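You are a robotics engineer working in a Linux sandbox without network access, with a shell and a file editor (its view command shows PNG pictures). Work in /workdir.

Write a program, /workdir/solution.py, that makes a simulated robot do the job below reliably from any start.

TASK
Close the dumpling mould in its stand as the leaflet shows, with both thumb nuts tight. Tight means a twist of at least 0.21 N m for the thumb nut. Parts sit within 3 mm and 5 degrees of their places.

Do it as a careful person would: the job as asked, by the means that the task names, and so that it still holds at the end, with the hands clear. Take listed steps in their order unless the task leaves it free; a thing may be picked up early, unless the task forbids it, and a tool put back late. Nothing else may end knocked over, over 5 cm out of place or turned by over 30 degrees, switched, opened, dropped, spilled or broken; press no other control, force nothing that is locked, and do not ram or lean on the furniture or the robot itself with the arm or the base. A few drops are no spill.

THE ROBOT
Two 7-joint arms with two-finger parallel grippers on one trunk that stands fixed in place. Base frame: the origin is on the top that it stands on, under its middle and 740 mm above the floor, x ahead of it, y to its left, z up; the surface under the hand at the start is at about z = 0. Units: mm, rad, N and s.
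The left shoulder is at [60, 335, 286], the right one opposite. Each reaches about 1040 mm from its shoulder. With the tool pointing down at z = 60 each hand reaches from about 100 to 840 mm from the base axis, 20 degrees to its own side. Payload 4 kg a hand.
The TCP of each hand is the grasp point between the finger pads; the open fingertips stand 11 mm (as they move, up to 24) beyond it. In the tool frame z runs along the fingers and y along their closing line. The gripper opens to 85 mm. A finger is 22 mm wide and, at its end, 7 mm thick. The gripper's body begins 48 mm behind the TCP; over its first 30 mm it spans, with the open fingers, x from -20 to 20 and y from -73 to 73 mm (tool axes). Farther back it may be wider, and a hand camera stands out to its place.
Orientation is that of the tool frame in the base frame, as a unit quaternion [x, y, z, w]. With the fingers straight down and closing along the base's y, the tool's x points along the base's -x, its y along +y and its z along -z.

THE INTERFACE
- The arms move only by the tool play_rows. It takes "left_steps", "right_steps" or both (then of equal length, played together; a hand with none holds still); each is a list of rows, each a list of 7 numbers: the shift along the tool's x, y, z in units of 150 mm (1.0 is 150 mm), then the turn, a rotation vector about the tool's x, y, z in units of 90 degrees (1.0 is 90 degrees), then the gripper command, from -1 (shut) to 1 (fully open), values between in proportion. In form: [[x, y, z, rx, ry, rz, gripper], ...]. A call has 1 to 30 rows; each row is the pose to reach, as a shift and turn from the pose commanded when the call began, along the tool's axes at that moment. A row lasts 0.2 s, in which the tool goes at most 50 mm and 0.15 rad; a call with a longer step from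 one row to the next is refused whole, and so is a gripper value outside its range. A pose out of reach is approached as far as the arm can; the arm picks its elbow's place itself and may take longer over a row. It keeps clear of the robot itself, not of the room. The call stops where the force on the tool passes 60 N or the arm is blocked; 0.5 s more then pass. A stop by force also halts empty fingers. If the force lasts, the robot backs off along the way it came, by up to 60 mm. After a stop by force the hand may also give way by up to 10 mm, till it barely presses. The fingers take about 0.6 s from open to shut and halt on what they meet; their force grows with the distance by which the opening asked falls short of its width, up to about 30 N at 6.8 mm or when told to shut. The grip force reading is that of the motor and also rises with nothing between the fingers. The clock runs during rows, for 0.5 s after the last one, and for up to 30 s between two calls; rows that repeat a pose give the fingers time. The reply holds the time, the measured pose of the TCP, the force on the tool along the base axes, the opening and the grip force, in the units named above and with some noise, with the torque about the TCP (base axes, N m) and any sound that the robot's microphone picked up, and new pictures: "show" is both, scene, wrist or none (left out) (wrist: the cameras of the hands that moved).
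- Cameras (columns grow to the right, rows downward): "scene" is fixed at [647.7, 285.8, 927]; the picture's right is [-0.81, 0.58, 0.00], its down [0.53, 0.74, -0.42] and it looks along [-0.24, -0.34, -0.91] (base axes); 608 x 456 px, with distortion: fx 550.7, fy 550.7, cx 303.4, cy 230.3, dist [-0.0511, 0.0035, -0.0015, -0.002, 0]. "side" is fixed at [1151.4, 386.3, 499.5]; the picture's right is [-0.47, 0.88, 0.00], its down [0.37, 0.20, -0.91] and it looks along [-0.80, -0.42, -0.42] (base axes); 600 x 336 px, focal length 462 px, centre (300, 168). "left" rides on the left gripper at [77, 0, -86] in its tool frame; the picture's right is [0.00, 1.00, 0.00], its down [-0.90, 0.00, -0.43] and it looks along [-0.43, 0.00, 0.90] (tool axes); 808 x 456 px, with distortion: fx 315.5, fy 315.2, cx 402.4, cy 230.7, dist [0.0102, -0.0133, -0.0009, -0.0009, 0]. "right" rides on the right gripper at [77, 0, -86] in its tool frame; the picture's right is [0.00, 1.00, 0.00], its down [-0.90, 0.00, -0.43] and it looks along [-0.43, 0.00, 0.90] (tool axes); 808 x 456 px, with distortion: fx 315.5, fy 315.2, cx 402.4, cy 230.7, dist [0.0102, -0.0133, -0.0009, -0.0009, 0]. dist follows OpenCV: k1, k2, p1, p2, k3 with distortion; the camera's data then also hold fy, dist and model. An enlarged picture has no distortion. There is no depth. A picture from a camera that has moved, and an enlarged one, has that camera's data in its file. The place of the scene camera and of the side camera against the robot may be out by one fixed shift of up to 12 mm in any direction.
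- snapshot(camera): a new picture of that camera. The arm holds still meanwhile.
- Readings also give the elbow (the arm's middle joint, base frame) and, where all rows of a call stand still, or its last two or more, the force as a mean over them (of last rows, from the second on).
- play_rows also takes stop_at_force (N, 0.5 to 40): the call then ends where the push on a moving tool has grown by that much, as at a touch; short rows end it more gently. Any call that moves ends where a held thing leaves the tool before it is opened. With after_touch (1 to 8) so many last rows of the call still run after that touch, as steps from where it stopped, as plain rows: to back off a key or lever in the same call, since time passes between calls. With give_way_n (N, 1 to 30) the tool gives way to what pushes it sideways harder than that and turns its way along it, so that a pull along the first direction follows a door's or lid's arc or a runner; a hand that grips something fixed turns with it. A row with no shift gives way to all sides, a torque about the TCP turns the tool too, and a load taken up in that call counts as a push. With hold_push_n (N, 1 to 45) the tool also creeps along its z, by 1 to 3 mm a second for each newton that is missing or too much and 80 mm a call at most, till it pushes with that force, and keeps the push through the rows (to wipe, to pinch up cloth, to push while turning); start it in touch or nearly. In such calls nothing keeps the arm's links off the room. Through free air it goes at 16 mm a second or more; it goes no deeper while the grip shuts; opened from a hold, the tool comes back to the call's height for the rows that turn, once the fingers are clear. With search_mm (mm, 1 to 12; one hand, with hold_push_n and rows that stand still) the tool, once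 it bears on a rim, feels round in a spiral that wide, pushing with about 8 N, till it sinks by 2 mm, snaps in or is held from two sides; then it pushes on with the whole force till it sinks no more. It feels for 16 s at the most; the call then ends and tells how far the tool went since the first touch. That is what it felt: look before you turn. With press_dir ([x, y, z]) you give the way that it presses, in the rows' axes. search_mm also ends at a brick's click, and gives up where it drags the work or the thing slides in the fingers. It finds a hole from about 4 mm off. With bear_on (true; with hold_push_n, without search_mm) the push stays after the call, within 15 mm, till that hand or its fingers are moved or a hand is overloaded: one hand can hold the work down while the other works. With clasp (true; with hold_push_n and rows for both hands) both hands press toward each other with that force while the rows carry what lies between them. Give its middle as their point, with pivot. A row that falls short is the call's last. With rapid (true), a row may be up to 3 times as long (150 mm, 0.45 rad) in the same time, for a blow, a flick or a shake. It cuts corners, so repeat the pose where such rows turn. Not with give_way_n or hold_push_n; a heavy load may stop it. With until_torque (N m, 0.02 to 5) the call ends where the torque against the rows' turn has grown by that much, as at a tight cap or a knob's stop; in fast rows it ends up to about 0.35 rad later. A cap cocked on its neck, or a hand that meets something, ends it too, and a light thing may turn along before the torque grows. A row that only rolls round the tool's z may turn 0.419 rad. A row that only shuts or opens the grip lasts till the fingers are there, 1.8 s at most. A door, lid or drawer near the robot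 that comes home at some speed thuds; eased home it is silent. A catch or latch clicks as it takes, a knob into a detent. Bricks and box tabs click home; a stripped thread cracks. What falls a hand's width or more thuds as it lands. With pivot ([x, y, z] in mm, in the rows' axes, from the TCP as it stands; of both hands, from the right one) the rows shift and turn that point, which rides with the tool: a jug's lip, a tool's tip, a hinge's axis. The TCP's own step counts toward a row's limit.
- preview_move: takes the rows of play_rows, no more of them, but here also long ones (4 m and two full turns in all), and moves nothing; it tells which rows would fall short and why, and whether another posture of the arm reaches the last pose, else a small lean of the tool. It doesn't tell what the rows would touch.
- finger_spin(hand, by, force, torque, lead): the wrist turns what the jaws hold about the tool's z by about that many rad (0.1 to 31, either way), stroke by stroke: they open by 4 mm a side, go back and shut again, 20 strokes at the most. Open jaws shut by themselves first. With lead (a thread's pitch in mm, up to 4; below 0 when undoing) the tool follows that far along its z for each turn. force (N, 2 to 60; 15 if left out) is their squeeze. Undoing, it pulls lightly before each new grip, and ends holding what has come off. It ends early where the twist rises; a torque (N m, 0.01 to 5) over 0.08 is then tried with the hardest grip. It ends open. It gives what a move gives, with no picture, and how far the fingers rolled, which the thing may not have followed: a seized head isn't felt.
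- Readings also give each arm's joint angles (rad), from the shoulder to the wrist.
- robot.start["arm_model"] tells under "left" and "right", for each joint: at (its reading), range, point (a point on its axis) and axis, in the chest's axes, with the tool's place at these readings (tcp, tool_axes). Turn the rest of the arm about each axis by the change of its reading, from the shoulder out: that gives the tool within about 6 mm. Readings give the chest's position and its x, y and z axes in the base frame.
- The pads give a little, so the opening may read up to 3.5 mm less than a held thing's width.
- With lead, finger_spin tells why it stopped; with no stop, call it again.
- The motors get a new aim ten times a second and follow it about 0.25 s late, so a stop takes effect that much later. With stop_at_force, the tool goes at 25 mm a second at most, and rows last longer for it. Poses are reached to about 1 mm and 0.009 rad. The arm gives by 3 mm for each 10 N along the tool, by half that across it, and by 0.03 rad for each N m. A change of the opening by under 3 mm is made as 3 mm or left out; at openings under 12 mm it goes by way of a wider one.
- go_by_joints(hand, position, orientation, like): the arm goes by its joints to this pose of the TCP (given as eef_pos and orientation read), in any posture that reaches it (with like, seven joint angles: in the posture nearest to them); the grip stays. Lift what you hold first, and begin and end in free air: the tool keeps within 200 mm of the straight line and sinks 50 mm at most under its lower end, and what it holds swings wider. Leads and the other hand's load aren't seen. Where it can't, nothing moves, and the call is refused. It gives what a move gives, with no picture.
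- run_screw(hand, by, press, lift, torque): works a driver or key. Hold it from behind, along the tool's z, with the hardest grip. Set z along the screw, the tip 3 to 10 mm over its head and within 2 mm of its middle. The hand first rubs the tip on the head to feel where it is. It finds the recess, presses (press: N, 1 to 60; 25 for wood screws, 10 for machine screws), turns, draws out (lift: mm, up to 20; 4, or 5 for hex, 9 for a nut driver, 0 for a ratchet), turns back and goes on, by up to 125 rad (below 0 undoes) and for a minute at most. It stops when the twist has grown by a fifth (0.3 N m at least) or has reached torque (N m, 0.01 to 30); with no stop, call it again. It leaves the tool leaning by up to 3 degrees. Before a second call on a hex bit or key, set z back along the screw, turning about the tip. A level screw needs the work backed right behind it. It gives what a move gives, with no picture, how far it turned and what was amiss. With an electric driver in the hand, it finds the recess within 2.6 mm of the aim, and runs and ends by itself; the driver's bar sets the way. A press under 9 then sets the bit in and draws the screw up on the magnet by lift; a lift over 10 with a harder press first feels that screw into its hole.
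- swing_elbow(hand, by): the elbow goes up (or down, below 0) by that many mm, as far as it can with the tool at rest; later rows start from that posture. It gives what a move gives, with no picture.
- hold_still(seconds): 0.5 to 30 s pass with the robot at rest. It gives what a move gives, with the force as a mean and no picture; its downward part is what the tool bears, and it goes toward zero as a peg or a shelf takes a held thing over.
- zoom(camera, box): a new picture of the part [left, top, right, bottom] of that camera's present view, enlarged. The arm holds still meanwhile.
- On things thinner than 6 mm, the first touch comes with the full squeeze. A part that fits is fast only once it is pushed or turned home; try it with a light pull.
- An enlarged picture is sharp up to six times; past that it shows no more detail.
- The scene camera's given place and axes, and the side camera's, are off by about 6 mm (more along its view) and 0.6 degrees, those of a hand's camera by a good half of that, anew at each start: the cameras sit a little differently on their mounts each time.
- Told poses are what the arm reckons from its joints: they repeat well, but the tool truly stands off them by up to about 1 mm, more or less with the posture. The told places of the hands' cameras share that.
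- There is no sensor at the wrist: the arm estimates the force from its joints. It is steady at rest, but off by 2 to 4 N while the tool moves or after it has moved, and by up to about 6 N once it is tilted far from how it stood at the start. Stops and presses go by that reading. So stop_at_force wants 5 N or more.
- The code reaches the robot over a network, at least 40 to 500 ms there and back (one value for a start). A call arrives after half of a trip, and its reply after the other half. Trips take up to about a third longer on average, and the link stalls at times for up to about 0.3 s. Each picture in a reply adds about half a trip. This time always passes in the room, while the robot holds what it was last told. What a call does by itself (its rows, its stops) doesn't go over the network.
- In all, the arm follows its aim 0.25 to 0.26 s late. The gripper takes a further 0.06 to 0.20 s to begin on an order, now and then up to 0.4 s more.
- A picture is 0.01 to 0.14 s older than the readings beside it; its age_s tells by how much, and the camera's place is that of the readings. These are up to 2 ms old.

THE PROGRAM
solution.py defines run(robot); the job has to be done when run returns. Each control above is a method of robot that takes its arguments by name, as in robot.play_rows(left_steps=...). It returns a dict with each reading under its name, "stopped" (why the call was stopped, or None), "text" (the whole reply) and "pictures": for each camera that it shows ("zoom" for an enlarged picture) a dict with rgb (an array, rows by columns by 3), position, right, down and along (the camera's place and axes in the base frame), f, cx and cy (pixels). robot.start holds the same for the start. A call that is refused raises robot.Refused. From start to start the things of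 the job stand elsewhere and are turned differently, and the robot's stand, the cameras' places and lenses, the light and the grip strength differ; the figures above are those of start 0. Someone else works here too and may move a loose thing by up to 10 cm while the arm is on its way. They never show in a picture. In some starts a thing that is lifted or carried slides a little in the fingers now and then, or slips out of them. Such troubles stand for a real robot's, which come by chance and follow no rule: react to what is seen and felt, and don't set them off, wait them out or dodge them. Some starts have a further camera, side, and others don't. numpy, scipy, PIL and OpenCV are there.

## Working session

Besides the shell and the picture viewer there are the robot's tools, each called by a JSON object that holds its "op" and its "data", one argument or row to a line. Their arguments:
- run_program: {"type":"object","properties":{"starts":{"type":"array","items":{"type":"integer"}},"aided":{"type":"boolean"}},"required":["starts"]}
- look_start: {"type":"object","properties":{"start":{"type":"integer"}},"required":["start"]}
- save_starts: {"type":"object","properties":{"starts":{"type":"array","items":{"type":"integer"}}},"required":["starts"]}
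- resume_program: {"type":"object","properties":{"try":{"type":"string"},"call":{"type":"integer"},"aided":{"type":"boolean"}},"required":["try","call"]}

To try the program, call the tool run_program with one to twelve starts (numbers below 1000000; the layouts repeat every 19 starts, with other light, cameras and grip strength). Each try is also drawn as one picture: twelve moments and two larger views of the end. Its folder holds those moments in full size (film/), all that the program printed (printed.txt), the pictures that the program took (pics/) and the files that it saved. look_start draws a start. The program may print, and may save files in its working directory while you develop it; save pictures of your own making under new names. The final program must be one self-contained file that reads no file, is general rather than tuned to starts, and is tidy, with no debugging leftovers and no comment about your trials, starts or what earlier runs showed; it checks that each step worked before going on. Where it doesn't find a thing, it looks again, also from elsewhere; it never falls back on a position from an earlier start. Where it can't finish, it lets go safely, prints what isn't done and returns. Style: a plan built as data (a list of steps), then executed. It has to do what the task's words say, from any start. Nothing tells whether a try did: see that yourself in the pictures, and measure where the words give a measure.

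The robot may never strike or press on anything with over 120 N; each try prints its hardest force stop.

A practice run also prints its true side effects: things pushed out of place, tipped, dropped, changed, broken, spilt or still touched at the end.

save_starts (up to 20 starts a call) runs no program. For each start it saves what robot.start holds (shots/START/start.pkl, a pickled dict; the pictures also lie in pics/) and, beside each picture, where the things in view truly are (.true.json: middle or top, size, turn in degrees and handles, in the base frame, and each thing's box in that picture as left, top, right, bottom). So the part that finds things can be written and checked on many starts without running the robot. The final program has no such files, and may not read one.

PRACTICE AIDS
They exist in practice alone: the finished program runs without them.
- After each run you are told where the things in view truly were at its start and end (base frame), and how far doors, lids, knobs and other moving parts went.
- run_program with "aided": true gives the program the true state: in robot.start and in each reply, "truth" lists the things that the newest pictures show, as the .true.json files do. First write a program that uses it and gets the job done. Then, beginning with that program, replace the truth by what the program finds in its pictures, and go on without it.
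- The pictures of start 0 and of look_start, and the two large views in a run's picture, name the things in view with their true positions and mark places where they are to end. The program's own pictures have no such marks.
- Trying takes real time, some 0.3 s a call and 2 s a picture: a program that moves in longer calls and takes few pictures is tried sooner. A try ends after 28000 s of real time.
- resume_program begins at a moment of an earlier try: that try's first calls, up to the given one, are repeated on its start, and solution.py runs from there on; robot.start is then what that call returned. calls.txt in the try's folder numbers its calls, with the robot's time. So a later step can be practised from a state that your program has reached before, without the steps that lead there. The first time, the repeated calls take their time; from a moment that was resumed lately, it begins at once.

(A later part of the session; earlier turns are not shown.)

```bash
cd /workdir/dev; cat src/4_arms.py
```

```text
# ---------------------------------------------------------------- the arms

ROW_UNITS = np.array([150.0] * 3 + [math.pi / 2] * 3)
CRUISE, WIDE_BERTH, BERTH, LIMB = 145.0, 25.0, 16.0, 66.0

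# hold: the part's pose in the tool frame.
Load = namedtuple("Load", "shape hold grasp")


def heading(tool):
    return yaw_of(tool @ DOWN)


def raised(tool, height=CRUISE):
    return pose(z=max(0.0, height - tool[2, 3])) @ tool


def steep(tool):
    """The pose itself or, if it leans far, the upright one with the same heading."""
    return tool if tilt_of(tool @ DOWN) < 26 * DEG else pose(*tool[:3, 3], heading(tool)) @ DOWN


def blend(a, b, step=40.0, spin=None):
    """Tool poses a row apart from a to b, turning by spin about the vertical."""
    if spin is None:
        spin = wrap(heading(b) - heading(a))
    shift, lean = b[:3, 3] - a[:3, 3], untwist(inv(pose(yaw=spin) @ a) @ b)[3:]
    count = math.ceil(max(1, norm(shift) / step, (abs(spin) + norm(lean)) / 0.14))
    poses = []
    for share in np.arange(1, count + 1) / count:
        poses.append(pose(yaw=share * spin) @ a @ turn(*(share * lean)))
        poses[-1][:3, 3] = a[:3, 3] + share * shift
    return poses


def rolls(tool, angle, step=0.2):
    count = max(1, math.ceil(abs(angle) / step))
    return [tool @ pose(yaw=angle * k / count) for k in range(1, count + 1)]


class Chain:
    """An arm's joints, to tell beforehand how it would stand at a pose."""

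    def __init__(self, start, hand):
        model, chest = start["arm_model"][hand], pose(*start["chest position"])
        chest[:3, :3] = np.array(start["chest axes"]).T
        self.home, self.limits = np.array(model["at"]), np.array(model["range"])
        self.points, self.axes = apply(chest, model["point"]), np.array(model["axis"]) @ chest[:3, :3].T
        self.axes /= norm(self.axes, axis=1)[:, None]
        tool = pose(*model["tcp"])
        tool[:3, :3] = np.array(model["tool_axes"]).T
        self.tool, self.shoulder = chest @ tool, self.points[1]
        self.winding = round(-self.axes[6] @ self.tool[:3, 2])  # last joint's turn per turn of the heading

    def forward(self, joints):
        """The tool's pose, and each joint's place and axis."""
        turns = Rotation.from_rotvec(self.axes * (joints - self.home)[:, None]).as_matrix()
        frame, points, axes = np.eye(4), [], []
        for point, axis, rotation in zip(self.points, self.axes, turns):
            points.append(frame[:3, :3] @ point + frame[:3, 3])
            axes.append(frame[:3, :3] @ axis)
            step = pose(*(point - rotation @ point))
            step[:3, :3] = rotation
            frame = frame @ step
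        return frame @ self.tool, np.array(points), np.array(axes)

    def solve(self, joints, target, mobility=1.0):
        """Joint angles by the least motion from the given ones, the last joint unlimited.

        None if the pose is out of reach, or needs a wrist so straight that it might flip.
        """
        low, high = self.limits[:6].T + np.array([[0.05, 0.05, 0.05, 0.33, 0.05, 0.05], [-0.05] * 6])
        joints = joints.copy()
        for _ in range(60):
            tool, points, axes = self.forward(joints)
            error = np.r_[target[:3, 3] - tool[:3, 3], 300 * untwist(target @ inv(tool))[3:]]
            if norm(error) < 0.5:
                return joints if joints[5] > 0.08 + 0.5 * tilt_of(target @ DOWN) and abs(joints[4]) < 1.9 else None
            slopes = np.vstack([np.cross(axes, tool[:3, 3] - points).T, 300 * axes.T]) * mobility
            error *= min(1, 120 / norm(error))
            joints += slopes.T @ np.linalg.solve(slopes @ slopes.T + 100 * np.eye(6), error) * mobility
            joints[:6] = np.clip(joints[:6], low, high)
        return None

    def posture(self, tool):
        """The joint angles for a pose with the elbow at its highest, or None."""
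        joints, mobility = np.array([0, 0.7, 0, 1.4, 0, 1.0, 0]), np.array([1, 1, 0, 1, 1, 1, 1])
        nearby = self.shoulder + (tool[:3, 3] - self.shoulder) * 550 / norm(tool[:2, 3] - self.shoulder[:2])
        joints = self.solve(joints, pose(*nearby[:2], CRUISE, heading(tool)) @ DOWN, mobility)
        if joints is not None:
            joints[6] = wrap(joints[6])
            joints = self.solve(joints, tool, mobility)
        return joints

    def limbs(self, joints):
        """Points along the upper arm and the forearm."""
        shoulder, elbow, wrist = self.forward(joints)[1][[1, 3, 5]]
        return np.vstack([np.linspace(shoulder, elbow, 10), np.linspace(elbow, wrist, 10)])

    def droop(self, joints):
        """How much higher the elbow could stand with the tool at rest."""
        elbow, wrist = self.forward(joints)[1][[3, 5]] - self.shoulder
        axis = wrist / norm(wrist)
        out = elbow - (elbow @ axis) * axis
        return norm(out) * norm(axis[:2]) - out[2]


class Arm:
    """One arm with its gripper and its camera."""

    def __init__(self, robot, hand):
        self.robot, self.hand, self.chain = robot, hand, Chain(robot.start, hand)
        self.note(robot.start)
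        self.aim, self.opening, self.mount, self.load = self.tool, self.gap, None, None
        self.hitches = 0  # moves that failed since the arm last took up a plain posture
        x, y, _ = self.chain.shoulder
        self.berth = (x + 260, y + math.copysign(325, y), 380)
        self.neighbours = [Body(np.eye(4), MAST), Body(pose(x, -y), COLUMN)]

    def note(self, reply):
        self.tool = pose(*reply[f"{self.hand}_eef_pos"])
        self.tool[:3, :3] = Rotation.from_quat(reply[f"{self.hand}_orientation"]).as_matrix()
        self.joints = np.array(reply[f"{self.hand}_joint angles"])
        self.gap, self.torque = reply[f"{self.hand}_finger_gap"], reply[f"{self.hand}_ft_torque"][2]
        return reply.get("stopped")

    def rows(self, poses, openings):
        """The poses as rows; their turns count on past half a turn."""
        rows, last = [], np.zeros(3)
        for frame, opening in zip(poses, openings):
            step = untwist(inv(self.aim) @ frame)
            if norm(step[3:] - last) > math.pi:
                step[3:] *= 1 - 2 * math.pi / norm(step[3:])
            rows.append([*(step / ROW_UNITS).tolist(), min(1.0, opening / 42.5 - 1)])
            last = step[3:]
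        return {f"{self.hand}_steps": rows}

    def can_follow(self, poses):
        """Ask the robot whether it would get through the poses."""
        poses = poses[::-math.ceil(len(poses) / 30)][::-1]
        return "fall short" not in self.robot.preview_move(**self.rows(poses, [self.opening] * 30))["text"]

    def play(self, poses, openings=None, **guards):
        """Pass through poses that are a row apart; returns why it stopped, if it did."""
        openings = openings or [self.opening] * len(poses)
        self.opening = openings[-1]
        for first in range(0, len(poses), 21):
            batch = poses[first:first + 21]
            reply = self.robot.play_rows(**self.rows(batch, openings[first:]), **guards)
            stopped = self.note(reply)
            self.aim = self.tool if stopped else batch[-1]
            error = untwist(inv(self.aim) @ self.tool)
            if norm(error[:3]) > 12 or norm(error[3:]) > 0.12:
                stopped = "it fell short of its goal"
                if "out of reach" in reply["text"]:
                    self.aim = self.tool
            if self.load and self.gap < self.load.grasp.width - 6:
                name, self.load = self.load.shape.name, None
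                raise Trouble(f"the {name} slipped out of the fingers")
            if stopped:
                return stopped
        return None

    def follow(self, poses):
        """Move through free air, and keep the reckoned aim in step with the readings."""
        stopped = self.play(poses + poses[-1:])
        if stopped:
            self.hitches += 1
            raise Trouble(f"the {self.hand} arm was stopped: {stopped}")
        error = untwist(inv(self.aim) @ self.tool)
        shift, angle = norm(error[:3]), norm(error[3:])
        self.aim = self.aim @ twist(error * np.repeat([1 if shift > 1.6 else 0.35, 1 if angle > 0.015 else 0.35], 3))
        return shift

    def glide(self, target, step=40.0):
        """Go straight to a pose in free air."""
        for _ in range(3):
            if self.follow(blend(self.aim, target, step)) < 1.0:
                break

    def feel(self, target, step=2.0):
        """Creep to a pose; False if something is in the way."""
        stopped = self.play(blend(self.aim, target, step) + [target], stop_at_force=9)
        return not stopped and norm(self.tool[:3, 3] - target[:3, 3]) < 3.0

    def rise(self):
        """Go up to the cruising height; an empty hand straightens on the way, where the arm allows."""
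        upright = raised(pose(*self.aim[:3, 3], heading(self.aim)) @ DOWN)
        straighten = not self.load and self.chain.posture(upright) is not None
        self.play(blend(self.aim, upright if straighten else raised(self.aim), 20))

    def grip(self, opening):
        self.opening = opening
        self.note(self.robot.play_rows(**{f"{self.hand}_steps": [[0.0] * 6 + [min(1.0, opening / 42.5 - 1)]]}))

    def lift_elbow(self):
        droop = self.chain.droop(self.joints)
        if droop > 30 and steep(self.aim) is self.aim:
            self.note(self.robot.swing_elbow(hand=self.hand, by=droop - 5))

    def unwind(self):
        """Rise high over everything and go by the joints to a plain posture at the arm's own side."""
        self.play(blend(self.aim, raised(self.aim, 420)))
        goal = raised(pose(*self.berth, math.pi) @ DOWN, 420)
        self.note(self.robot.go_by_joints(
            hand=self.hand, position=goal[:3, 3].tolist(), like=self.chain.posture(goal).tolist(),
            orientation=Rotation.from_matrix(goal[:3, :3]).as_quat().tolist()))
        self.aim, self.hitches = self.tool, 0

    def freer_way(self):
        """The sense, 1 or -1, in which the heading can turn the farther."""
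        return -self.chain.winding * math.copysign(1, self.joints[6])

    def roll(self, angle, step=0.2, **guards):
        """Turn the tool about its own axis, as far as the wrist allows; returns why it stopped, if it did."""
        leeway = self.chain.limits[6, 1] + self.chain.winding * self.joints[6] - 0.1
        return self.play(rolls(self.aim, np.clip(leeway, 0, angle), step), **guards)

    def regrip(self, target, width):
        """Let go of a nut, roll back to the target and take hold again."""
        poses = [self.aim, *rolls(self.aim, wrap(heading(self.aim) - heading(target))), target]
        if self.play(poses + [target] * 2, [width + 9] * len(poses) + [0, 0]) or abs(self.gap - width) > 2.5:
            raise Trouble("the fingers missed the nut")

    def look(self):
        picture = self.robot.snapshot(camera=self.hand)["pictures"][self.hand]
        return View(picture, self.mount, [Body(self.tool, gripper(self.gap))])

    def wrist_at(self, tool, bodies):
        """The last joint's angle at a pose; None if the arm can't stand so, clear of the bodies."""
        joints = self.chain.posture(tool)
        if joints is None or clearance(self.chain.limbs(joints), bodies) < LIMB:
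            return None
        return wrap(joints[6])


def strain(before, wrist, sweep=0.0):
    """What speaks against turning the last joint to an angle, and then by sweep to either side."""
    return 0.15 * abs(wrist - before) + max(0.0, abs(wrist) + sweep - 2.3)


def nearest_first(arm, yaws):
    return sorted(yaws, key=lambda yaw: abs(wrap(yaw - heading(arm.aim))))


@lru_cache(maxsize=None)
def hand_points(opening):
    return np.vstack([solid.grid(7) for solid in gripper(opening)] + [solid.grid(16) for solid in WRIST])


def cloud(tool, opening, load=None):
    """Points all over a hand and what it holds."""
    points = hand_points(round(opening))
    return apply(tool, np.vstack([points, apply(load.hold, load.shape.points)]) if load else points)


def room(tool, opening, bodies, load=None):
    """The least distance from a hand, and what it holds, to the bodies."""
    return clearance(cloud(tool, opening, load), bodies)


def routes(start, goal, spin):
    """Ways between two poses by the cruising height, the shortest first."""
    a, b = raised(start), raised(goal)
    vias = list(itertools.product((280, 400, 520), (-300, -150, 0, 150, 300), (CRUISE, 250, 380)))
    vias += [(*a[:2, 3], b[2, 3]), (*b[:2, 3], a[2, 3]), (*a[:2, 3], 380), (*b[:2, 3], 380)]
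    vias.sort(key=lambda via: norm(via - a[:3, 3]) + norm(via - b[:3, 3]))
    for points in [(a[:3, 3], b[:3, 3]), *zip(vias, vias)]:
        before, after = (pose(*(point - end[:3, 3])) @ steep(end) for point, end in zip(points, (a, b)))
        yield (blend(start, a) + blend(a, before) + blend(before, after, spin=spin)
               + blend(after, b) + blend(b, goal))


def clear_routes(arm, goal, bodies):
    """Lists of poses that take the arm to the goal clear of the bodies."""
    def stances(poses):
        joints, found = arm.joints, []
        for tool in poses[2::3] + poses[-1:]:
            joints = arm.chain.solve(joints, tool)
            if joints is None or clearance(arm.chain.limbs(joints), bodies) < least_limb:
                return None
            found.append(joints)
        return found

    def clear(poses):
        clouds = (cloud(tool, opening, arm.load) for tool in poses if tool[2, 3] > CRUISE - 1)
        return all(clearance(points, [thing]) > margin for points in clouds for thing, margin in margins)

    def margin_to(thing):
        at_ends = min(room(raised(tool), opening, [thing], arm.load) for tool in (arm.aim, goal))
        return min(WIDE_BERTH if thing.solids is LEAFLET.solids else 10, 0.7 * at_ends - 0.5)

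    opening = arm.gap if arm.load else arm.opening
    margins = [(thing, margin_to(thing)) for thing in bodies]
    least_limb = min(LIMB, clearance(arm.chain.limbs(arm.joints), bodies) - 3)
    spin = wrap(heading(goal) - heading(arm.aim))
    for number, poses in enumerate(routes(arm.aim, goal, spin)):
        found = stances(poses)
        if found and abs(found[-1][6]) > math.pi:
            unwound = spin - arm.chain.winding * math.copysign(2 * math.pi, found[-1][6])
            poses = next(itertools.islice(routes(arm.aim, goal, unwound), number, None))
            found = stances(poses)
        if found and clear(poses):
            yield [tool for tool, last in zip(poses, [arm.aim] + poses) if norm(tool - last) > 1e-6] or [goal]


def lowered(arm, route, bodies):
    """The same way with the load carried no higher than it needs to be."""
    def sunk(tool):
        points, height = cloud(tool, arm.gap, arm.load) - (0, 0, 8), tool[2, 3]
        while points[:, 2].min() > WIDE_BERTH and clearance(points, bodies) > BERTH:
            points, height = points - (0, 0, 8), height - 8
        return height

    level = [tool for tool in [arm.aim, *route] if tool[2, 3] > CRUISE - 1]
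    level = level[:1] + [tool for a, b in zip(level, level[1:]) for tool in blend(a, b, 21)]
    heights = [sunk(tool) for tool in level]
    stops = [pose(z=max(heights[max(0, k - 1):k + 2]) - tool[2, 3]) @ tool for k, tool in enumerate(level)]
    return [tool for a, b in zip([arm.aim, *stops], [*stops, route[-1]]) for tool in blend(a, b)]
```

```bash
cd /workdir/dev; sed -n 1,400p src/5_cell.py
```

```text
# ---------------------------------------------------------------- the work cell

# seat: (x, z, yaw) in the stand's frame; path: the (x, z) stations that lead there.
Part = namedtuple("Part", "name shape seat path")
# tool: its pose in the part's frame; rest: how the part can be set down; seats: whether it can go in its seat.
Grasp = namedtuple("Grasp", "tool width margin cost rest seats")

WORK_AREA, WORK_RADIUS = (520, 40), 520
VANTAGES = [None, (380, 140), (380, -140), (620, 0)]  # the scene camera, then places for a hand to look from
PITCH, STROKE, TIGHT = 1.25, 110 * DEG, 0.21
NUT_GRIP = 30
MOST_LEAN = 62 * DEG
DETOUR = 6  # what it costs, among the drawbacks of a grasp, to set the part down and take it again
ON_TABLE = np.array([6, 6, 0.3, 0.002, 0.002, 0.2])
UNCALIBRATED = ON_TABLE + (0, 0, 4, 0.006, 0.006, 0)
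ANY_WAY = np.array([6, 6, 6, 0.1, 0.1, 0.1])
IN_SEAT = np.array([1.2, 1.2, 3, 0.015, 0.015, 0.03])
UNMOVED = np.array([0.7, 0.7, 0.3, 0.002, 0.002, 0.004])
NUDGES = [(0, 0), (0, 0), (0.7, 0), (0, 0.8), (0, -0.8), (-0.7, 0), (1.2, 0.6), (1.2, -0.6),
          (0, 1.5), (0, -1.5), (-1.2, 0.6), (-1.2, -0.6)]


def seat_of(part):
    x, z, yaw = part.seat
    return pose(x, 0, z, yaw)


def turns_of(shape, hold):
    """The turns about its own axis with which a held part may go into its seat."""
    if shape is NUT:
        return [pose(yaw=side + STROKE / 2 - heading(inv(hold))) for side in (0, math.pi)]
    return [np.eye(4), HALF_TURN] if shape is PLATE else [np.eye(4)]


def resting(shape, pinch, tool):
    """The most upright way (quarter turns, pose) in which a part held so can be set down, or None."""
    for quarters in (0,) if shape is PLATE else (0, 1, -1, 2):
        rest = pinch.frame @ turn(y=quarters * 90 * DEG) @ inv(pinch.frame)
        rest[:3, 3] = 0
        points = apply(rest, shape.points)
        rest[:3, 3] = -points[:, 0].mean(), -points[:, 1].mean(), -points[:, 2].min()
        if tilt_of(rest @ tool @ DOWN) < MOST_LEAN and cloud(rest @ tool, pinch.width)[:, 2].min() > 1:
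            return abs(quarters), rest
    return None


@lru_cache(maxsize=None)
def grasps(shape):
    """The ways to hold a part, the best first; leaning ones serve to reach far or to stand it up."""
    found = []
    for pinch, lean, side, short in itertools.product(shape.pinches, range(-168, 181, 12), (0, 4, -4, 7, -7), (0, 3)):
        tool = (pinch.frame @ DOWN @ turn(y=lean * DEG)
                @ pose(side, 0, pinch.reach - short - finger_tip(pinch.width)))
        way = resting(shape, pinch, tool)
        if way and (shape is not PLATE or room(tool, pinch.width, [Body(np.eye(4), [SLAB])]) > 1.5):
            seats = pinch.seats and lean == side == short == 0
            cost = pinch.cost + abs(lean) / 20 + abs(side) / 4 + short / 3 + DETOUR * (way[0] + (not seats))
            found += [Grasp(tool, pinch.width, margin, cost + (margin < 18), way[1], seats) for margin in (18, 9)]
    return sorted(found, key=lambda grasp: grasp.cost)


def is_open(frame, grasp, bodies):
    """Whether there is room to hold a part with this pose in this way."""
    tool = frame @ grasp.tool
    return tilt_of(tool @ DOWN) < MOST_LEAN and room(tool, grasp.width, [TABLE, *bodies]) > 1


class Cell:
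    """The two arms, and what is known about the things on the table."""

    def __init__(self, robot, parts):
        self.robot, self.parts = robot, parts
        self.arms = [Arm(robot, hand) for hand in ("left", "right")]
        self.active = None
        self.leaflet = self.stand = None
        self.vantages = itertools.cycle(VANTAGES)
        self.found, self.loose, self.seated, self.tight = [], [], [], []
        self.setbacks = []  # (arm, way of holding) with which a part had to be put back

    # ------------------------------------------------------------ what is where

    def contents(self, stand, but=None):
        return [body(part.shape, stand @ seat_of(part)) for part in self.seated if part is not but]

    def fixtures(self, but=None):
        """The leaflet, the stand and what is in it."""
        bodies = [body(LEAFLET, self.leaflet)]
        return bodies if self.stand is None else [*bodies, body(STAND, self.stand), *self.contents(self.stand, but)]

    def obstacles(self, but=None):
        return self.fixtures() + [body(shape, frame) for shape, frame in self.loose if frame is not but]

    def alike(self, shape, but=None):
        """What shows or mirrors a part's colour without being the part that is sought."""
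        marks = [Solid((x - 13, x + 13), (y - 8, y + 8), (FLOOR - 1, FLOOR))
                 for colour, (x, y) in MARKS.items() if colour == shape.colour]
        frames = [self.stand @ seat_of(part) @ pose(z=z) for part in self.seated if part.shape is shape for z in (0, 7)]
        frames += [frame for frame in self.places(shape) if frame is not but]
        return (grown([Body(self.stand, marks + POSTS), *(body(shape, frame) for frame in frames)], 1.5)
                + grown([body(LEAFLET, self.leaflet)], 10))

    def places(self, shape):
        return [frame for kind, frame in self.loose if kind is shape]

    def missing(self, shape):
        """How many things of this shape are neither seated nor held."""
        held = [arm.load for arm in self.arms if arm.load]
        return (sum(part.shape is shape for part in self.parts)
                - sum(thing.shape is shape for thing in self.seated + held))

    def is_astray(self, shape):
        return len(self.places(shape)) < self.missing(shape)

    def forget(self, place):
        self.loose = [(shape, frame) for shape, frame in self.loose if frame is not place]

    def spot(self, shape, view):
        """Rough places of upright parts, from a picture taken far off."""
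        places = search(shape, [view], WORK_AREA, WORK_RADIUS, 3 if shape is NUT else 5, self.fixtures(),
                        self.missing(shape))
        return [frame for score, frame in places if score > (0.15 if shape.is_half else 0.4)]

    def detect(self, shape, view, around):
        """Exact places of upright parts on the table, from a hand's picture."""
        known, count, found = self.fixtures(), self.missing(shape), []
        for score, guess in search(shape, [view], around, 220, 2.5, known, count + 1) if count else ():
            if score > 0.3:
                guesses = [guess, *(guess @ twin for twin in shape.twins)]
                result = best_of(fit(shape, view, guess, ON_TABLE, known, reach=5) for guess in guesses)
                if (result.quality > 0.6 and result.count > 0.4 * len(shape.edges(view.eye))
                        and clearance(apply(result.frame, shape.points), known) > -6):
                    found.append(result.frame)
        return found[:count]

    def refresh(self, view, around):
        """Bring the loose parts that this picture shows up to date; returns them."""
        seen = []
        for shape in (PINK, BLUE, PLATE, NUT):
            for frame in self.detect(shape, view, around):
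                stale = [old for old in self.places(shape) if not any(old is new for _, new in seen)]
                old = min(stale, key=lambda old: apart(old, frame), default=None)
                if old is not None and (not self.is_astray(shape) or apart(old, frame) < 28):
                    self.forget(old)
                self.loose.append((shape, frame))
                seen.append(self.loose[-1])
        return seen

    # ------------------------------------------------------------ getting about

    def reach(self, arm, goals, but=None):
        """Take the arm to the first of these poses to which there is a clear way; False if there is none."""
        if self.active not in (None, arm):
            self.park(self.active)
        arm.lift_elbow()
        bodies, opening = self.obstacles(but) + arm.neighbours, arm.gap if arm.load else arm.opening
        all_known = not any(self.is_astray(part.shape) for part in self.parts)
        goals = (goal for goal in goals
                 if room(goal, opening, bodies, arm.load) > 2 and arm.wrist_at(goal, bodies) is not None)
        for goal in itertools.islice(goals, 6):
            for route in itertools.islice(clear_routes(arm, goal, bodies), 3):
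                route = lowered(arm, route, bodies) if arm.load and all_known else route
                if arm.can_follow(route):
                    self.active = arm
                    if arm.follow(route) > 1.0:
                        arm.glide(goal)
                    return True
        return False

    def travel(self, arm, goals):
        if not self.reach(arm, goals):
            arm.hitches += 1
            raise Trouble(f"the {arm.hand} arm has no clear way to its goal")

    def park(self, arm):
        """Swing an arm out to its own side."""
        if norm(arm.tool[:2, 3] - arm.berth[:2]) > 20:
            (x0, y0, _), (x1, y1, _) = np.array([arm.tool[:3, 3], arm.berth]) - arm.chain.shoulder
            yaw = heading(arm.aim) + math.atan2(y1, x1) - math.atan2(y0, x0)
            if not self.reach(arm, [pose(*arm.berth, yaw + k * 45 * DEG) @ DOWN for k in (0, 1, -1, 2, -2)]):
                arm.unwind()
        if self.active is arm:
            self.active = None

    def viewpoints(self, arm, place, yaws, aside=0.0):
        """Tool poses from which the camera looks down on a place, or from aside of it."""
        out = place[:3, 3] - arm.chain.shoulder
        axis = np.array([out[1], -out[0], 0]) / norm(out[:2])
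        for lean, yaw in itertools.product(np.array([0, 12, 24, 36]) * DEG, yaws):
            yield (pose(*place[:2, 3]) @ turn(*(lean * axis)) @ pose(z=CRUISE / math.cos(lean), yaw=yaw)
                   @ DOWN @ pose(x=aside))

    def nearest_arm(self, *places):
        """The arm that reaches all the places best; the one at work if that will do."""
        def awkwardness(arm):
            spans = [norm(place[:2, 3] - arm.chain.shoulder[:2]) for place in places]
            return (sum(max(0, span - 680) + 5 * max(0, 275 - span) + 0.01 * span for span in spans)
                    + 10 * (arm is not self.active))
        return min(self.arms, key=awkwardness)

    def overview(self, vantage):
        """A picture of the table, from the scene camera or from a hand held high over a place."""
        if vantage is None:
            for arm in sorted(self.arms, key=lambda arm: arm is not self.active):
                self.park(arm)
            return View(self.robot.snapshot(camera="scene")["pictures"]["scene"])
        arm = self.nearest_arm(pose(*vantage))
        self.travel(arm, [pose(*vantage, 350, yaw) @ DOWN for yaw in nearest_first(arm, CLOCK)])
        return arm.look()

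    # ------------------------------------------------------------ the leaflet and the stand

    def find_leaflet(self):
        """Find the leaflet before the arms go anywhere, since it stands in their way."""
        for height in (0, 420):
            for arm in self.arms if height else ():
                arm.glide(raised(arm.aim, height))
            views = [View(self.robot.snapshot(camera="scene")["pictures"]["scene"])]
            views += [arm.look() for arm in self.arms]
            score, frame = search(LEAFLET, views, (480, 0), WORK_RADIUS, 12)[0]
            if score > 0.2:
                frame = search(LEAFLET, views, frame[:2, 3], 40, 4)[0][1]
                score, closer = search(LEAFLET, views[1:], frame[:2, 3], 8, 4)[0]
                return closer if score > 0.35 else frame
        raise Trouble("the leaflet can't be found")

    def look_over(self, _):
        """Find the leaflet, the stand and the rough places of the parts; each time from elsewhere."""
        if self.leaflet is None:
            self.leaflet = self.find_leaflet()
        self.stand, self.loose = None, []
        view = self.overview(next(self.vantages))
        score, stand = search(STAND, [view], WORK_AREA, WORK_RADIUS, 5, self.fixtures())[0]
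        if score < 0.55:
            raise Trouble("the stand can't be found")
        self.stand = stand
        self.loose = [(shape, frame) for shape in (PINK, BLUE, PLATE, NUT) for frame in self.spot(shape, view)]
        self.calibrate(self.nearest_arm(stand, *self.places(PINK)))
        self.found.append(STAND)

    def sight_stand(self, view, known=()):
        """Bring the stand's pose up to date from a hand's picture."""
        def attempt(guess, doubt, reach):
            return fit(STAND, view, guess, doubt, known + grown(self.contents(guess), 2), reach)

        known = [body(LEAFLET, self.leaflet), *grown(known, 2)]
        doubt = UNCALIBRATED if view.mount is None else ON_TABLE
        result = attempt(self.stand, UNMOVED, 2)
        if view.mount is None or result.quality < 0.7:
            guess = search(STAND, [view], self.stand[:2, 3], 160, 2.5, known)[0][1]
            heights = (0, 6, -6, 12, -12) if view.mount is None else (0,)
            results = [result, *(attempt(frame @ pose(z=z), doubt, 6)
                                 for frame in (self.stand, guess, guess @ HALF_TURN) for z in heights)]
            results = [result for result in results if result.count > 30 and marks_agree(view, result.frame) > -0.5]
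            if not results or best_of(results).quality < 0.55:
                raise Trouble("the stand is not where it was")
            result = max(results, key=lambda result: result.quality + 0.1 * math.cos(
                yaw_of(result.frame) - yaw_of(self.stand)))
        self.stand = pose(*result.frame[:2, 3], 0, yaw_of(result.frame))
        return result

    def calibrate(self, arm):
        """Learn how the arm's camera sits, from three views of the stand."""
        arm.opening, sightings = 85, []
        yaw, way = heading(arm.aim), arm.freer_way()
        for _ in range(3):
            self.travel(arm, self.viewpoints(arm, self.stand, [yaw, yaw + 0.5, yaw - 0.5]))
            view = arm.look()
            sightings.append((view, self.sight_stand(view)))
            yaw = heading(arm.aim) + way * 80 * DEG
        mount, stand, misfit = calibrate(sightings)
        if misfit > 0.6 or not self.seated and sum(marks_agree(view, stand) for view, _ in sightings) < 1:
            raise Trouble("the views of the stand don't agree")
        arm.mount, self.stand = mount, stand

    # ------------------------------------------------------------ finding a loose part

    def guesses(self, shape):
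        """Places to look for a part: where it was last known, then wherever an overview shows its colour."""
        if self.active and self.is_astray(shape):
            yield pose(*self.active.tool[:2, 3])
        yield from sorted(self.places(shape), key=lambda frame: apart(frame, self.stand))
        for vantage in VANTAGES:
            view = self.overview(vantage)
            yield from self.spot(shape, view)
            share, point = blot(shape, [view], WORK_AREA, 400, [15], self.alike(shape))
            if share > 0.15:
                yield pose(*point[:2])

    def inspect(self, arm, shape, guess):
        """Look down on a place; the exact pose of a part that stands upright on the table there, or None."""
        others, side = [frame for frame in self.places(shape) if apart(frame, guess) > 25], None
        for _ in range(4):
            yaws = yaw_of(guess) + CLOCK[::6] if shape.is_half else heading(arm.aim) + CLOCK
            if not self.reach(arm, self.viewpoints(arm, guess, nearest_first(arm, yaws) if side is None else [side])):
                break
            view = arm.look()
            seen = [frame for kind, frame in self.refresh(view, guess[:2, 3])
                    if kind is shape and all(apart(frame, other) > 20 for other in others)]
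            if not seen:
                break
            frame = min(seen, key=lambda frame: apart(frame, guess))
            near, guess = apart(frame, guess) < 45, frame
            if shape.is_half:
                if apply(inv(frame), view.eye)[0] > 0:
                    frame[:] = frame @ HALF_TURN
                square = near and abs(wrap(yaw_of(frame) - heading(arm.aim))) < 35 * DEG
                side = yaw_of(frame) + math.pi if square else None
            if near and (not shape.is_half or shows_mouth(view, shape, frame)):
                return frame
        self.forget(guess)
        return None

    def study(self, arm, shape, middle):
        """Go round a point; the pose of a part that lies there in whatever way, or None."""
        alike, known = self.alike(shape), self.obstacles()
        arm.opening, views = 70, []
        for yaw in heading(arm.aim) + arm.freer_way() * CLOCK[::3]:
            if self.reach(arm, itertools.chain(*(self.viewpoints(arm, pose(*middle), yaw + CLOCK[[0, 1, -1]], aside)
                                                 for aside in (70, 20)))):
                views.append(arm.look())
        if len(views) < 2:
            return None
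        middle = blot(shape, views, middle, 60, np.arange(2, 110, 4.0), alike)[1]
        score, frame = locate(shape, [Silhouette(view, shape, middle, known, alike) for view in views], [TABLE, *known])
        if shape is PLATE and score > 0.4:
            closer = best_of(fit(shape, view, frame, ANY_WAY, known, reach=8) for view in views)
            if closer.quality > 0.62 and closer.count > 90:
                score, frame = 1.0, closer.frame
        if score < 0.7:
            return None
        self.loose.append((shape, frame))
        return frame

    def find(self, shape):
        """The exact pose of a loose part of this shape."""
        for guess in self.guesses(shape):
            arm = self.nearest_arm(guess, self.stand)
            if arm.mount is None:
                self.calibrate(arm)
            arm.opening = max(arm.opening, 50)
            frame = self.inspect(arm, shape, guess)
            if frame is None:
                share, middle = blot(shape, [arm.look()], guess[:2, 3], 200, [20], self.alike(shape))
                if share > 0.15:
                    frame = self.inspect(arm, shape, pose(*middle[:2], 0, heading(arm.aim)))
                    frame = self.study(arm, shape, middle) if frame is None else frame
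            if frame is not None:
                return frame
        raise Trouble(f"the {shape.name} can't be found")

    # ------------------------------------------------------------ taking up and setting down

    def pick_choice(self, arm, frame, grasp):
        """The (cost, wrist angle) of taking a part this way; None if it can't be done."""
        tool, bodies = frame @ grasp.tool, self.obstacles(frame) + arm.neighbours
        if not is_open(frame, grasp, bodies):
            return None
        way = [pose(z=up) @ tool @ pose(z=-back) for back, up in ((0, 0), (19, 0), (38, 0), (38, 25), (38, 50))]
        gap = min(room(station, grasp.width + grasp.margin, bodies) for station in way)
        wrist = arm.wrist_at(tool, bodies) if gap > 2.5 else None
        if wrist is None:
            return None
        setbacks = sum(other is arm and way is grasp.tool for other, way in self.setbacks)
        return (grasp.cost + strain(arm.joints[6], wrist) + max(0, 12 - gap) / 5
                + 1.5 * (arm is not self.active) + 3 * setbacks), wrist

    def seat_choice(self, arm, part, hold, width, before):
        """The best (cost, turn) for seating a part held like this, from a wrist angle; None if none."""
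        choices, others, sweep = [], self.fixtures(but=part) + arm.neighbours, STROKE / 2 * (part.shape is NUT)
        for spin in turns_of(part.shape, hold):
            tool = self.stand @ seat_of(part) @ spin @ inv(hold)
            gap = min(room(station, width + 9, others) for station in [tool, *rolls(tool, 2 * sweep)])
            wrist = arm.wrist_at(tool @ pose(yaw=sweep), others) if gap > 0.5 else None
            if wrist is not None:
                choices.append((2 * strain(before, wrist, sweep) + max(0, 9 - gap) / 5, spin))
        return min(choices, key=lambda choice: choice[0], default=None)

    def grasp_choices(self, part, frame):
        """Ways (arm, grasp, direct) to take a part, the best first; unless direct, it is to be set down again."""
        queue = []
        for grasp in grasps(part.shape):
            while queue and queue[0][0] <= grasp.cost:
                yield queue.pop(0)[1:]
            for arm in self.arms:
                if pick := self.pick_choice(arm, frame, grasp):
                    seat = grasp.seats and self.seat_choice(arm, part, inv(grasp.tool), grasp.width, pick[1])
                    queue.append((pick[0] + (seat[0] if seat else DETOUR * grasp.seats), arm, grasp, bool(seat)))
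                    queue.sort(key=lambda choice: choice[0])
        yield from (choice[1:] for choice in queue)

    def approach(self, part, frame):
        """Bring open fingers close to a part; returns the choice for which that worked."""
        tried = []
        for arm, grasp, direct in self.grasp_choices(part, frame):
            if any(arm is other and norm(grasp.tool[:3, :3] - tool[:3, :3]) < 0.1 for other, tool in tried):
                continue
            if arm.mount is None:
                self.calibrate(arm)
            arm.opening = grasp.width + grasp.margin
            if self.reach(arm, [frame @ grasp.tool @ pose(z=-38)], but=frame):
```

```bash
cd /workdir/dev; sed -n 401,700p src/5_cell.py; cat src/6_plan.py
```

```text
                return arm, grasp, direct
            tried.append((arm, grasp.tool))
            if len(tried) > 12:
                arm.hitches += 1
                break
        raise Trouble(f"there is no way to take hold of the {part.name}")

    def check_unmoved(self, arm, shape, frame):
        """Make sure from close by that a part is still there; returns its pose."""
        view, known = arm.look(), self.obstacles(frame)
        if abs(frame[2, 2]) > math.cos(25 * DEG):
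            result = fit(shape, view, frame, ON_TABLE, known)
            if result.quality > 0.5 and apart(result.frame, frame) < 4:
                return result.frame
        middle = apply(frame, shape.solids[0].middle)
        if overlap(shape, frame, [Silhouette(view, shape, middle, known, self.alike(shape, frame))]) < 0.65:
            raise Trouble(f"the {shape.name} has moved")
        return frame

    def pick(self, arm, shape, frame, grasp):
        """Take a part up, making sure on the way that it is still there."""
        frame[:] = self.check_unmoved(arm, shape, frame)
        arm.glide(frame @ grasp.tool @ pose(z=-38))
        if not arm.feel(frame @ grasp.tool, step=5):
            raise Trouble(f"the fingers met something beside the {shape.name}")
        self.check_unmoved(arm, shape, frame)
        arm.grip(0)
        if abs(arm.gap - grasp.width) > 3.5:
            raise Trouble(f"the fingers missed the {shape.name}")
        self.forget(frame)
        arm.load = Load(shape, inv(arm.tool) @ frame, grasp)
        arm.follow(blend(arm.aim, pose(z=8) @ arm.aim @ pose(z=-19), 12))

    def sight_load(self, arm, view):
        """Bring up to date how the part lies in the fingers."""
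        shape, hold = arm.load[:2]
        axes = np.abs(hold[:3, :3].T)
        doubt = np.r_[axes @ (4, 2, 4), axes @ (0.01, 0.1, 0.03)]
        slips = itertools.product((0, -12, 12), (0, 5, 10, -5), (0, -6, 6))
        results = []
        for pitch, z, x in sorted(slips, key=lambda slip: norm(np.divide(slip, (2, 1, 1)))):
            guess = arm.tool @ pose(x, 0, z + 12) @ turn(y=pitch * DEG) @ pose(z=-12) @ hold
            results.append(fit(shape, view, guess, doubt, self.fixtures()))
            if results[-1].quality > 0.75:
                break
        result = best_of(results)
        if result.quality < 0.58:
            raise Trouble(f"it is unclear how the {shape.name} lies in the fingers")
        arm.load = arm.load._replace(hold=inv(arm.tool) @ result.frame)
        return body(shape, result.frame)

    def let_go(self, arm):
        arm.load = None
        arm.grip(min(85, arm.gap + 10))
        arm.follow(blend(arm.aim, arm.aim @ pose(z=-40), 20))

    def free_places(self, arm):
        """Poses on the open table for the held part, from which it can be taken up in a better way."""
        shape, hold, grasp = arm.load
        now, bodies = arm.aim @ hold, self.obstacles()
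        yaw = heading(arm.aim) - heading(grasp.rest @ inv(hold))
        places = [pose(x, y, 0, yaw + k * 45 * DEG) @ grasp.rest
                  for x in range(240, 570, 30) for y in range(-240, 250, 30) for k in range(8)]

        def cost(place):
            spans = [norm(place[:2, 3] - other.chain.shoulder[:2]) for other in self.arms]
            return (apart(place, now) + 60 * abs(wrap(heading(place @ inv(hold)) - heading(arm.aim)))
                    + 150 * abs(place[0, 2]) + sum(3 * max(0, span - 640) + 3 * max(0, 320 - span) for span in spans))

        places.sort(key=cost)
        sequels = list(itertools.islice((way for way in grasps(shape) if is_open(grasp.rest, way, [])), 4))
        for margin, place in itertools.product((45, 20), places):
            if (clearance(apply(place, shape.points), bodies) > margin
                    and room(place @ inv(hold), grasp.width + 10, bodies) > 10
                    and any(self.pick_choice(other, place, way) for way in sequels for other in self.arms)):
                yield place

    def put_down(self, arm):
        """Set the held part down on a free place of the table."""
        self.travel(arm, (pose(z=30) @ place @ inv(arm.load.hold) for place in self.free_places(arm)))
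        place = pose(z=-30) @ arm.aim @ arm.load.hold
        arm.feel(pose(z=-33) @ arm.aim, step=4)
        self.loose.append((arm.load.shape, place))
        self.let_go(arm)
        arm.rise()

    # ------------------------------------------------------------ assembling

    def in_seat(self, part, frame):
        """Whether a part with this pose is in its seat; a nut may be anywhere on its stud."""
        offset, middle = inv(self.stand @ seat_of(part)) @ frame, part.shape.solids[0].middle
        x, y, z = apply(offset, middle) - middle
        if part.shape is NUT:
            return math.hypot(x, y) < 2.5 and -4 < z < 14
        askew = abs(math.sin(yaw_of(offset))) if part.shape is PLATE else abs(yaw_of(offset))
        return math.hypot(x, y) < 2.5 and abs(z) < 4 and max(askew, tilt_of(offset)) < 4 * DEG

    def seat_height(self, view, part):
        """How far above its seat a picture shows a part; None if it isn't in it."""
        shape, seat, others = part.shape, self.stand @ seat_of(part), self.fixtures(but=part)
        result = best_of(fit(shape, view, seat @ pose(z=z), IN_SEAT, others, reach=3)
                         for z in ((0, 4, 8) if shape is NUT else (0,)))
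        top = [point for point in shape.probes[0][2] if point[2] > shape.solids[0].middle[2]]
        share = view.share(shape.colour, apply(result.frame, top)) or 0
        if result.quality > 0.5 and share > 0.4 and self.in_seat(part, result.frame):
            return result.frame[2, 3] - seat[2, 3]
        return None

    def look_at_stand(self, arm):
        self.travel(arm, self.viewpoints(arm, self.stand, nearest_first(arm, yaw_of(self.stand) + CLOCK[::6])))
        return arm.look()

    def has_got_in(self, part):
        """Whether a part that went astray at the stand is in its seat after all."""
        arm = self.active
        if arm is None or arm.mount is None or apart(arm.tool, self.stand) > 80 or not self.is_astray(part.shape):
            return False
        return self.seat_height(self.look_at_stand(arm), part) is not None

    def fetch(self, part):
        """Get the part into a hand that can seat it; returns the arm, or None if it is in its seat already."""
        for _ in range(6):
            frame = self.find(part.shape)
            if self.in_seat(part, frame):
                self.forget(frame)
                return None
            arm, grasp, direct = self.approach(part, frame)
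            self.pick(arm, part.shape, frame, grasp)
            if direct:
                return arm
            self.put_down(arm)
        raise Trouble(f"the {part.name} can't be brought upright within reach")

    def stations(self, arm, part, spin, nudge=(0, 0)):
        """The tool's poses along a part's way into its seat."""
        return [self.stand @ pose(x + nudge[0], nudge[1], z, part.seat[2]) @ spin @ inv(arm.load.hold)
                for x, z in part.path]

    def sight_both(self, arm):
        view = arm.look()
        self.sight_stand(view, [self.sight_load(arm, view)])

    def bring(self, arm, part):
        """Hover with the part over its seat; returns the turn with which it will go in."""
        for _ in range(3):
            choice = self.seat_choice(arm, part, arm.load.hold, arm.load.grasp.width, arm.joints[6])
            if choice is None:
                raise Trouble(f"the {part.name} can't be seated as it is held")
            hover = pose(z=12) @ self.stations(arm, part, choice[1])[0]
            if apart(hover, arm.aim) > 12 or abs(wrap(heading(hover) - heading(arm.aim))) > 0.3:
                self.travel(arm, [hover])
            else:
                arm.glide(hover)
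            self.sight_both(arm)
            if apart(self.stations(arm, part, choice[1])[0], hover) < 4:
                return choice[1]
        raise Trouble(f"the {part.name} won't stay over its seat")

    def insert(self, arm, part):
        """Lead the part along its path, and try a little aside where it is blocked."""
        spin, reached, last = self.bring(arm, part), 0, len(part.path) - 1
        for tries, nudge in enumerate(NUDGES):
            if not arm.feel(self.stations(arm, part, spin, nudge)[reached], step=4):
                if tries and part.shape is NUT:
                    return  # the thread has caught it
                raise Trouble(f"something is in the way of the {part.name}")
            self.sight_both(arm)
            stations = self.stations(arm, part, spin, nudge)
            arm.glide(stations[reached])
            while arm.feel(stations[reached + 1]) and reached + 1 < last:
                reached += 1
            if reached + 1 == last:
                self.sight_load(arm, arm.look())
                if (arm.tool @ arm.load.hold)[2, 3] < part.path[-1][1] + 3.0:
                    return
        raise Trouble(f"the {part.name} won't go into its seat")

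    def confirm(self, view, part):
        """Make sure of a part that counts as seated; returns how far above its seat it stands."""
        self.sight_stand(view)
        height = self.seat_height(view, part)
        if height is None:
            self.seated.remove(part)
            raise Trouble(f"the {part.name} does not sit right")
        return height

    def place(self, part):
        """Put a part into its seat; a nut is set on its stud and given a first turn."""
        arm = None if self.has_got_in(part) else self.fetch(part)
        if arm:
            self.insert(arm, part)
            if part.shape is NUT:
                arm.roll(STROKE)
            self.let_go(arm)
        self.seated.append(part)
        if arm:
            arm.glide(raised(arm.aim))
            self.confirm(arm.look(), part)

    # ------------------------------------------------------------ tightening

    def reach_nut(self, part):
        """Put open fingers round a nut on its stud; returns the arm, its pose at the seat, and the height."""
        hold = inv(pose(z=NUT_GRIP) @ DOWN)
        choices = [(choice[0] + (arm is not self.active), arm, choice[1]) for arm in self.arms
                   for choice in [self.seat_choice(arm, part, hold, NUT_WIDTH, arm.joints[6])] if choice]
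        if not choices:
            raise Trouble(f"the {part.name} is out of reach")
        _, arm, spin = min(choices, key=lambda choice: choice[0])
        if arm.mount is None:
            self.calibrate(arm)
        arm.opening = NUT_WIDTH + 9
        self.travel(arm, [raised(self.stand @ seat_of(part) @ spin @ inv(hold))])
        arm.lift_elbow()
        height = self.confirm(arm.look(), part)
        seat = self.stand @ seat_of(part) @ spin @ inv(hold)
        arm.glide(pose(z=height + 18) @ seat, 15)
        if not arm.feel(pose(z=height) @ seat, step=5):
            raise Trouble(f"the fingers met something beside the {part.name}")
        return arm, seat, height

    def tighten(self, part):
        """Run a nut down stroke by stroke, then wring it with the pads slipping."""
        arm, seat, height = self.reach_nut(part)
        idle, loaded, halts, torque = [], [], 0, 0.0
        for _ in range(60):
            arm.regrip(pose(z=max(0.0, height)) @ seat, NUT_WIDTH)
            idle.append(arm.torque)
            if loaded or halts > 2 or (halts and height < 0.6) or height < -1.2:
                for _ in range(8):
                    arm.roll(9 * DEG, step=3 * DEG)
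                    loaded.append(arm.torque)
                torque = np.mean(loaded) - np.mean(idle)
                if torque < 0.5 * TIGHT:
                    loaded, halts, height = [], 0, max(height, -0.6)
                elif len(loaded) >= (24 if torque > TIGHT else 64):
                    break
            else:
                halts = halts + 1 if arm.roll(STROKE, until_torque=0.28) else 0
                height -= PITCH * wrap(heading(seat) - heading(arm.tool)) / (2 * math.pi)
        self.let_go(arm)
        arm.glide(raised(arm.aim))
        if self.confirm(arm.look(), part) > 1.5 or not loaded:
            raise Trouble(f"the {part.name} has not come down on the plate")
        print(f"The {part.name} is {'tight' if torque >= TIGHT else 'down, but not shown tight,'} at {torque:.2f} N m.")
        self.tight.append(part)

    # ------------------------------------------------------------ after trouble, and at the end

    def lift(self, arm):
        """Raise a hand to the cruising height, without what is caught fast."""
        if arm.load and not arm.feel(pose(z=12) @ arm.aim, step=4):
            self.let_go(arm)
        if not arm.load:
            arm.grip(max(arm.opening, min(85, arm.gap + 10)))
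        arm.rise()

    def recover(self, _):
        """Lift the hands and empty them safely; if a part had to be put back, check what it may have upset."""
        for arm in self.arms:
            if arm.tool[2, 3] < CRUISE - 5:
                self.lift(arm)
            if arm.hitches > bool(arm.load):
                arm.unwind()
            if arm.load:
                self.setbacks.append((arm, arm.load.grasp.tool))
                self.put_down(arm)
                if arm.hitches:
                    arm.unwind()
                if self.seated and self.seated[-1].shape is not NUT:
                    self.confirm(self.look_at_stand(arm), self.seated[-1])

    def withdraw(self, _):
        """Take the hands clear; what is still held is let go where it rests."""
        for arm in sorted(self.arms, key=lambda arm: arm is not self.active):
            if arm.load:
                arm.feel(pose(z=-arm.tool[2, 3]) @ arm.aim, step=4)
                self.let_go(arm)
            if self.leaflet is not None:
                self.park(arm)


# ---------------------------------------------------------------- the plan

PINK_HALF = Part("pink half", PINK, (-13.3, FLOOR, 0),
                 [(-11, RIM + 6), (-11, RIM - 5), (-11, FLOOR + 2), (-13.7, FLOOR + 2), (-13.7, FLOOR - 1)])
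BLUE_HALF = Part("blue half", BLUE, (13, FLOOR, math.pi),
                 [(14.3, SHOULDER + 6), (14.3, SHOULDER - 7), (14.3, RIM + 6), (13, RIM + 3),
                  (13, RIM - 5), (13, FLOOR - 1)])
FUNNEL_PLATE = Part("funnel plate", PLATE, (0, SHOULDER, 0),
                    [(0, STUD_TOP + 5), (0, STUD_TOP - 6), (0, SHOULDER - 1)])
NUTS = [Part(f"thumb nut by the {colour} half", NUT, (x, SHOULDER + PLATE_THICKNESS, 0),
             [(x, STUD_TOP + 5), (x, STUD_TOP - 4.2)])
        for colour, x in (("pink", -STUD_X), ("blue", STUD_X))]

PARTS = [PINK_HALF, BLUE_HALF, FUNNEL_PLATE, *NUTS]

# A step is done while its thing is in the cell's list named by record; it waits for its needs to be in place.
Step = namedtuple("Step", "task action thing record needs")

PLAN = [
    Step("find the stand", Cell.look_over, STAND, "found", []),
    Step("put the pink half in the stand", Cell.place, PINK_HALF, "seated", [STAND]),
    Step("slide the blue half down beside it", Cell.place, BLUE_HALF, "seated", [PINK_HALF]),
    Step("lay the funnel plate on", Cell.place, FUNNEL_PLATE, "seated", [PINK_HALF, BLUE_HALF]),
    Step("start the first thumb nut", Cell.place, NUTS[0], "seated", [FUNNEL_PLATE]),
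    Step("start the second thumb nut", Cell.place, NUTS[1], "seated", [FUNNEL_PLATE]),
    Step("tighten the first thumb nut", Cell.tighten, NUTS[0], "tight", [NUTS[0]]),
    Step("tighten the second thumb nut", Cell.tighten, NUTS[1], "tight", [NUTS[1]]),
]
ATTEMPTS = 12


def run(robot):
    cell = Cell(robot, PARTS)
    attempts = {step.task: 0 for step in PLAN}

    def attempt(task, action, thing=None):
        try:
            action(cell, thing)
        except (Trouble, robot.Refused) as trouble:
            print(f"Could not {task}: {trouble}.")
            return False
        return True

    def undone():
        return [step for step in PLAN if step.thing not in getattr(cell, step.record)]

    def is_ready(step):
        return attempts[step.task] < ATTEMPTS and all(need in cell.found + cell.seated for need in step.needs)

    while step := next(filter(is_ready, undone()), None):
        attempts[step.task] += 1
        if not attempt(step.task, step.action, step.thing):
            recovered = any(attempt("recover", Cell.recover) for _ in range(3))
            if not recovered:
                break
    attempt("take the hands clear", Cell.withdraw)
    for step in undone():
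        print(f"Not done: {step.task}.")
```

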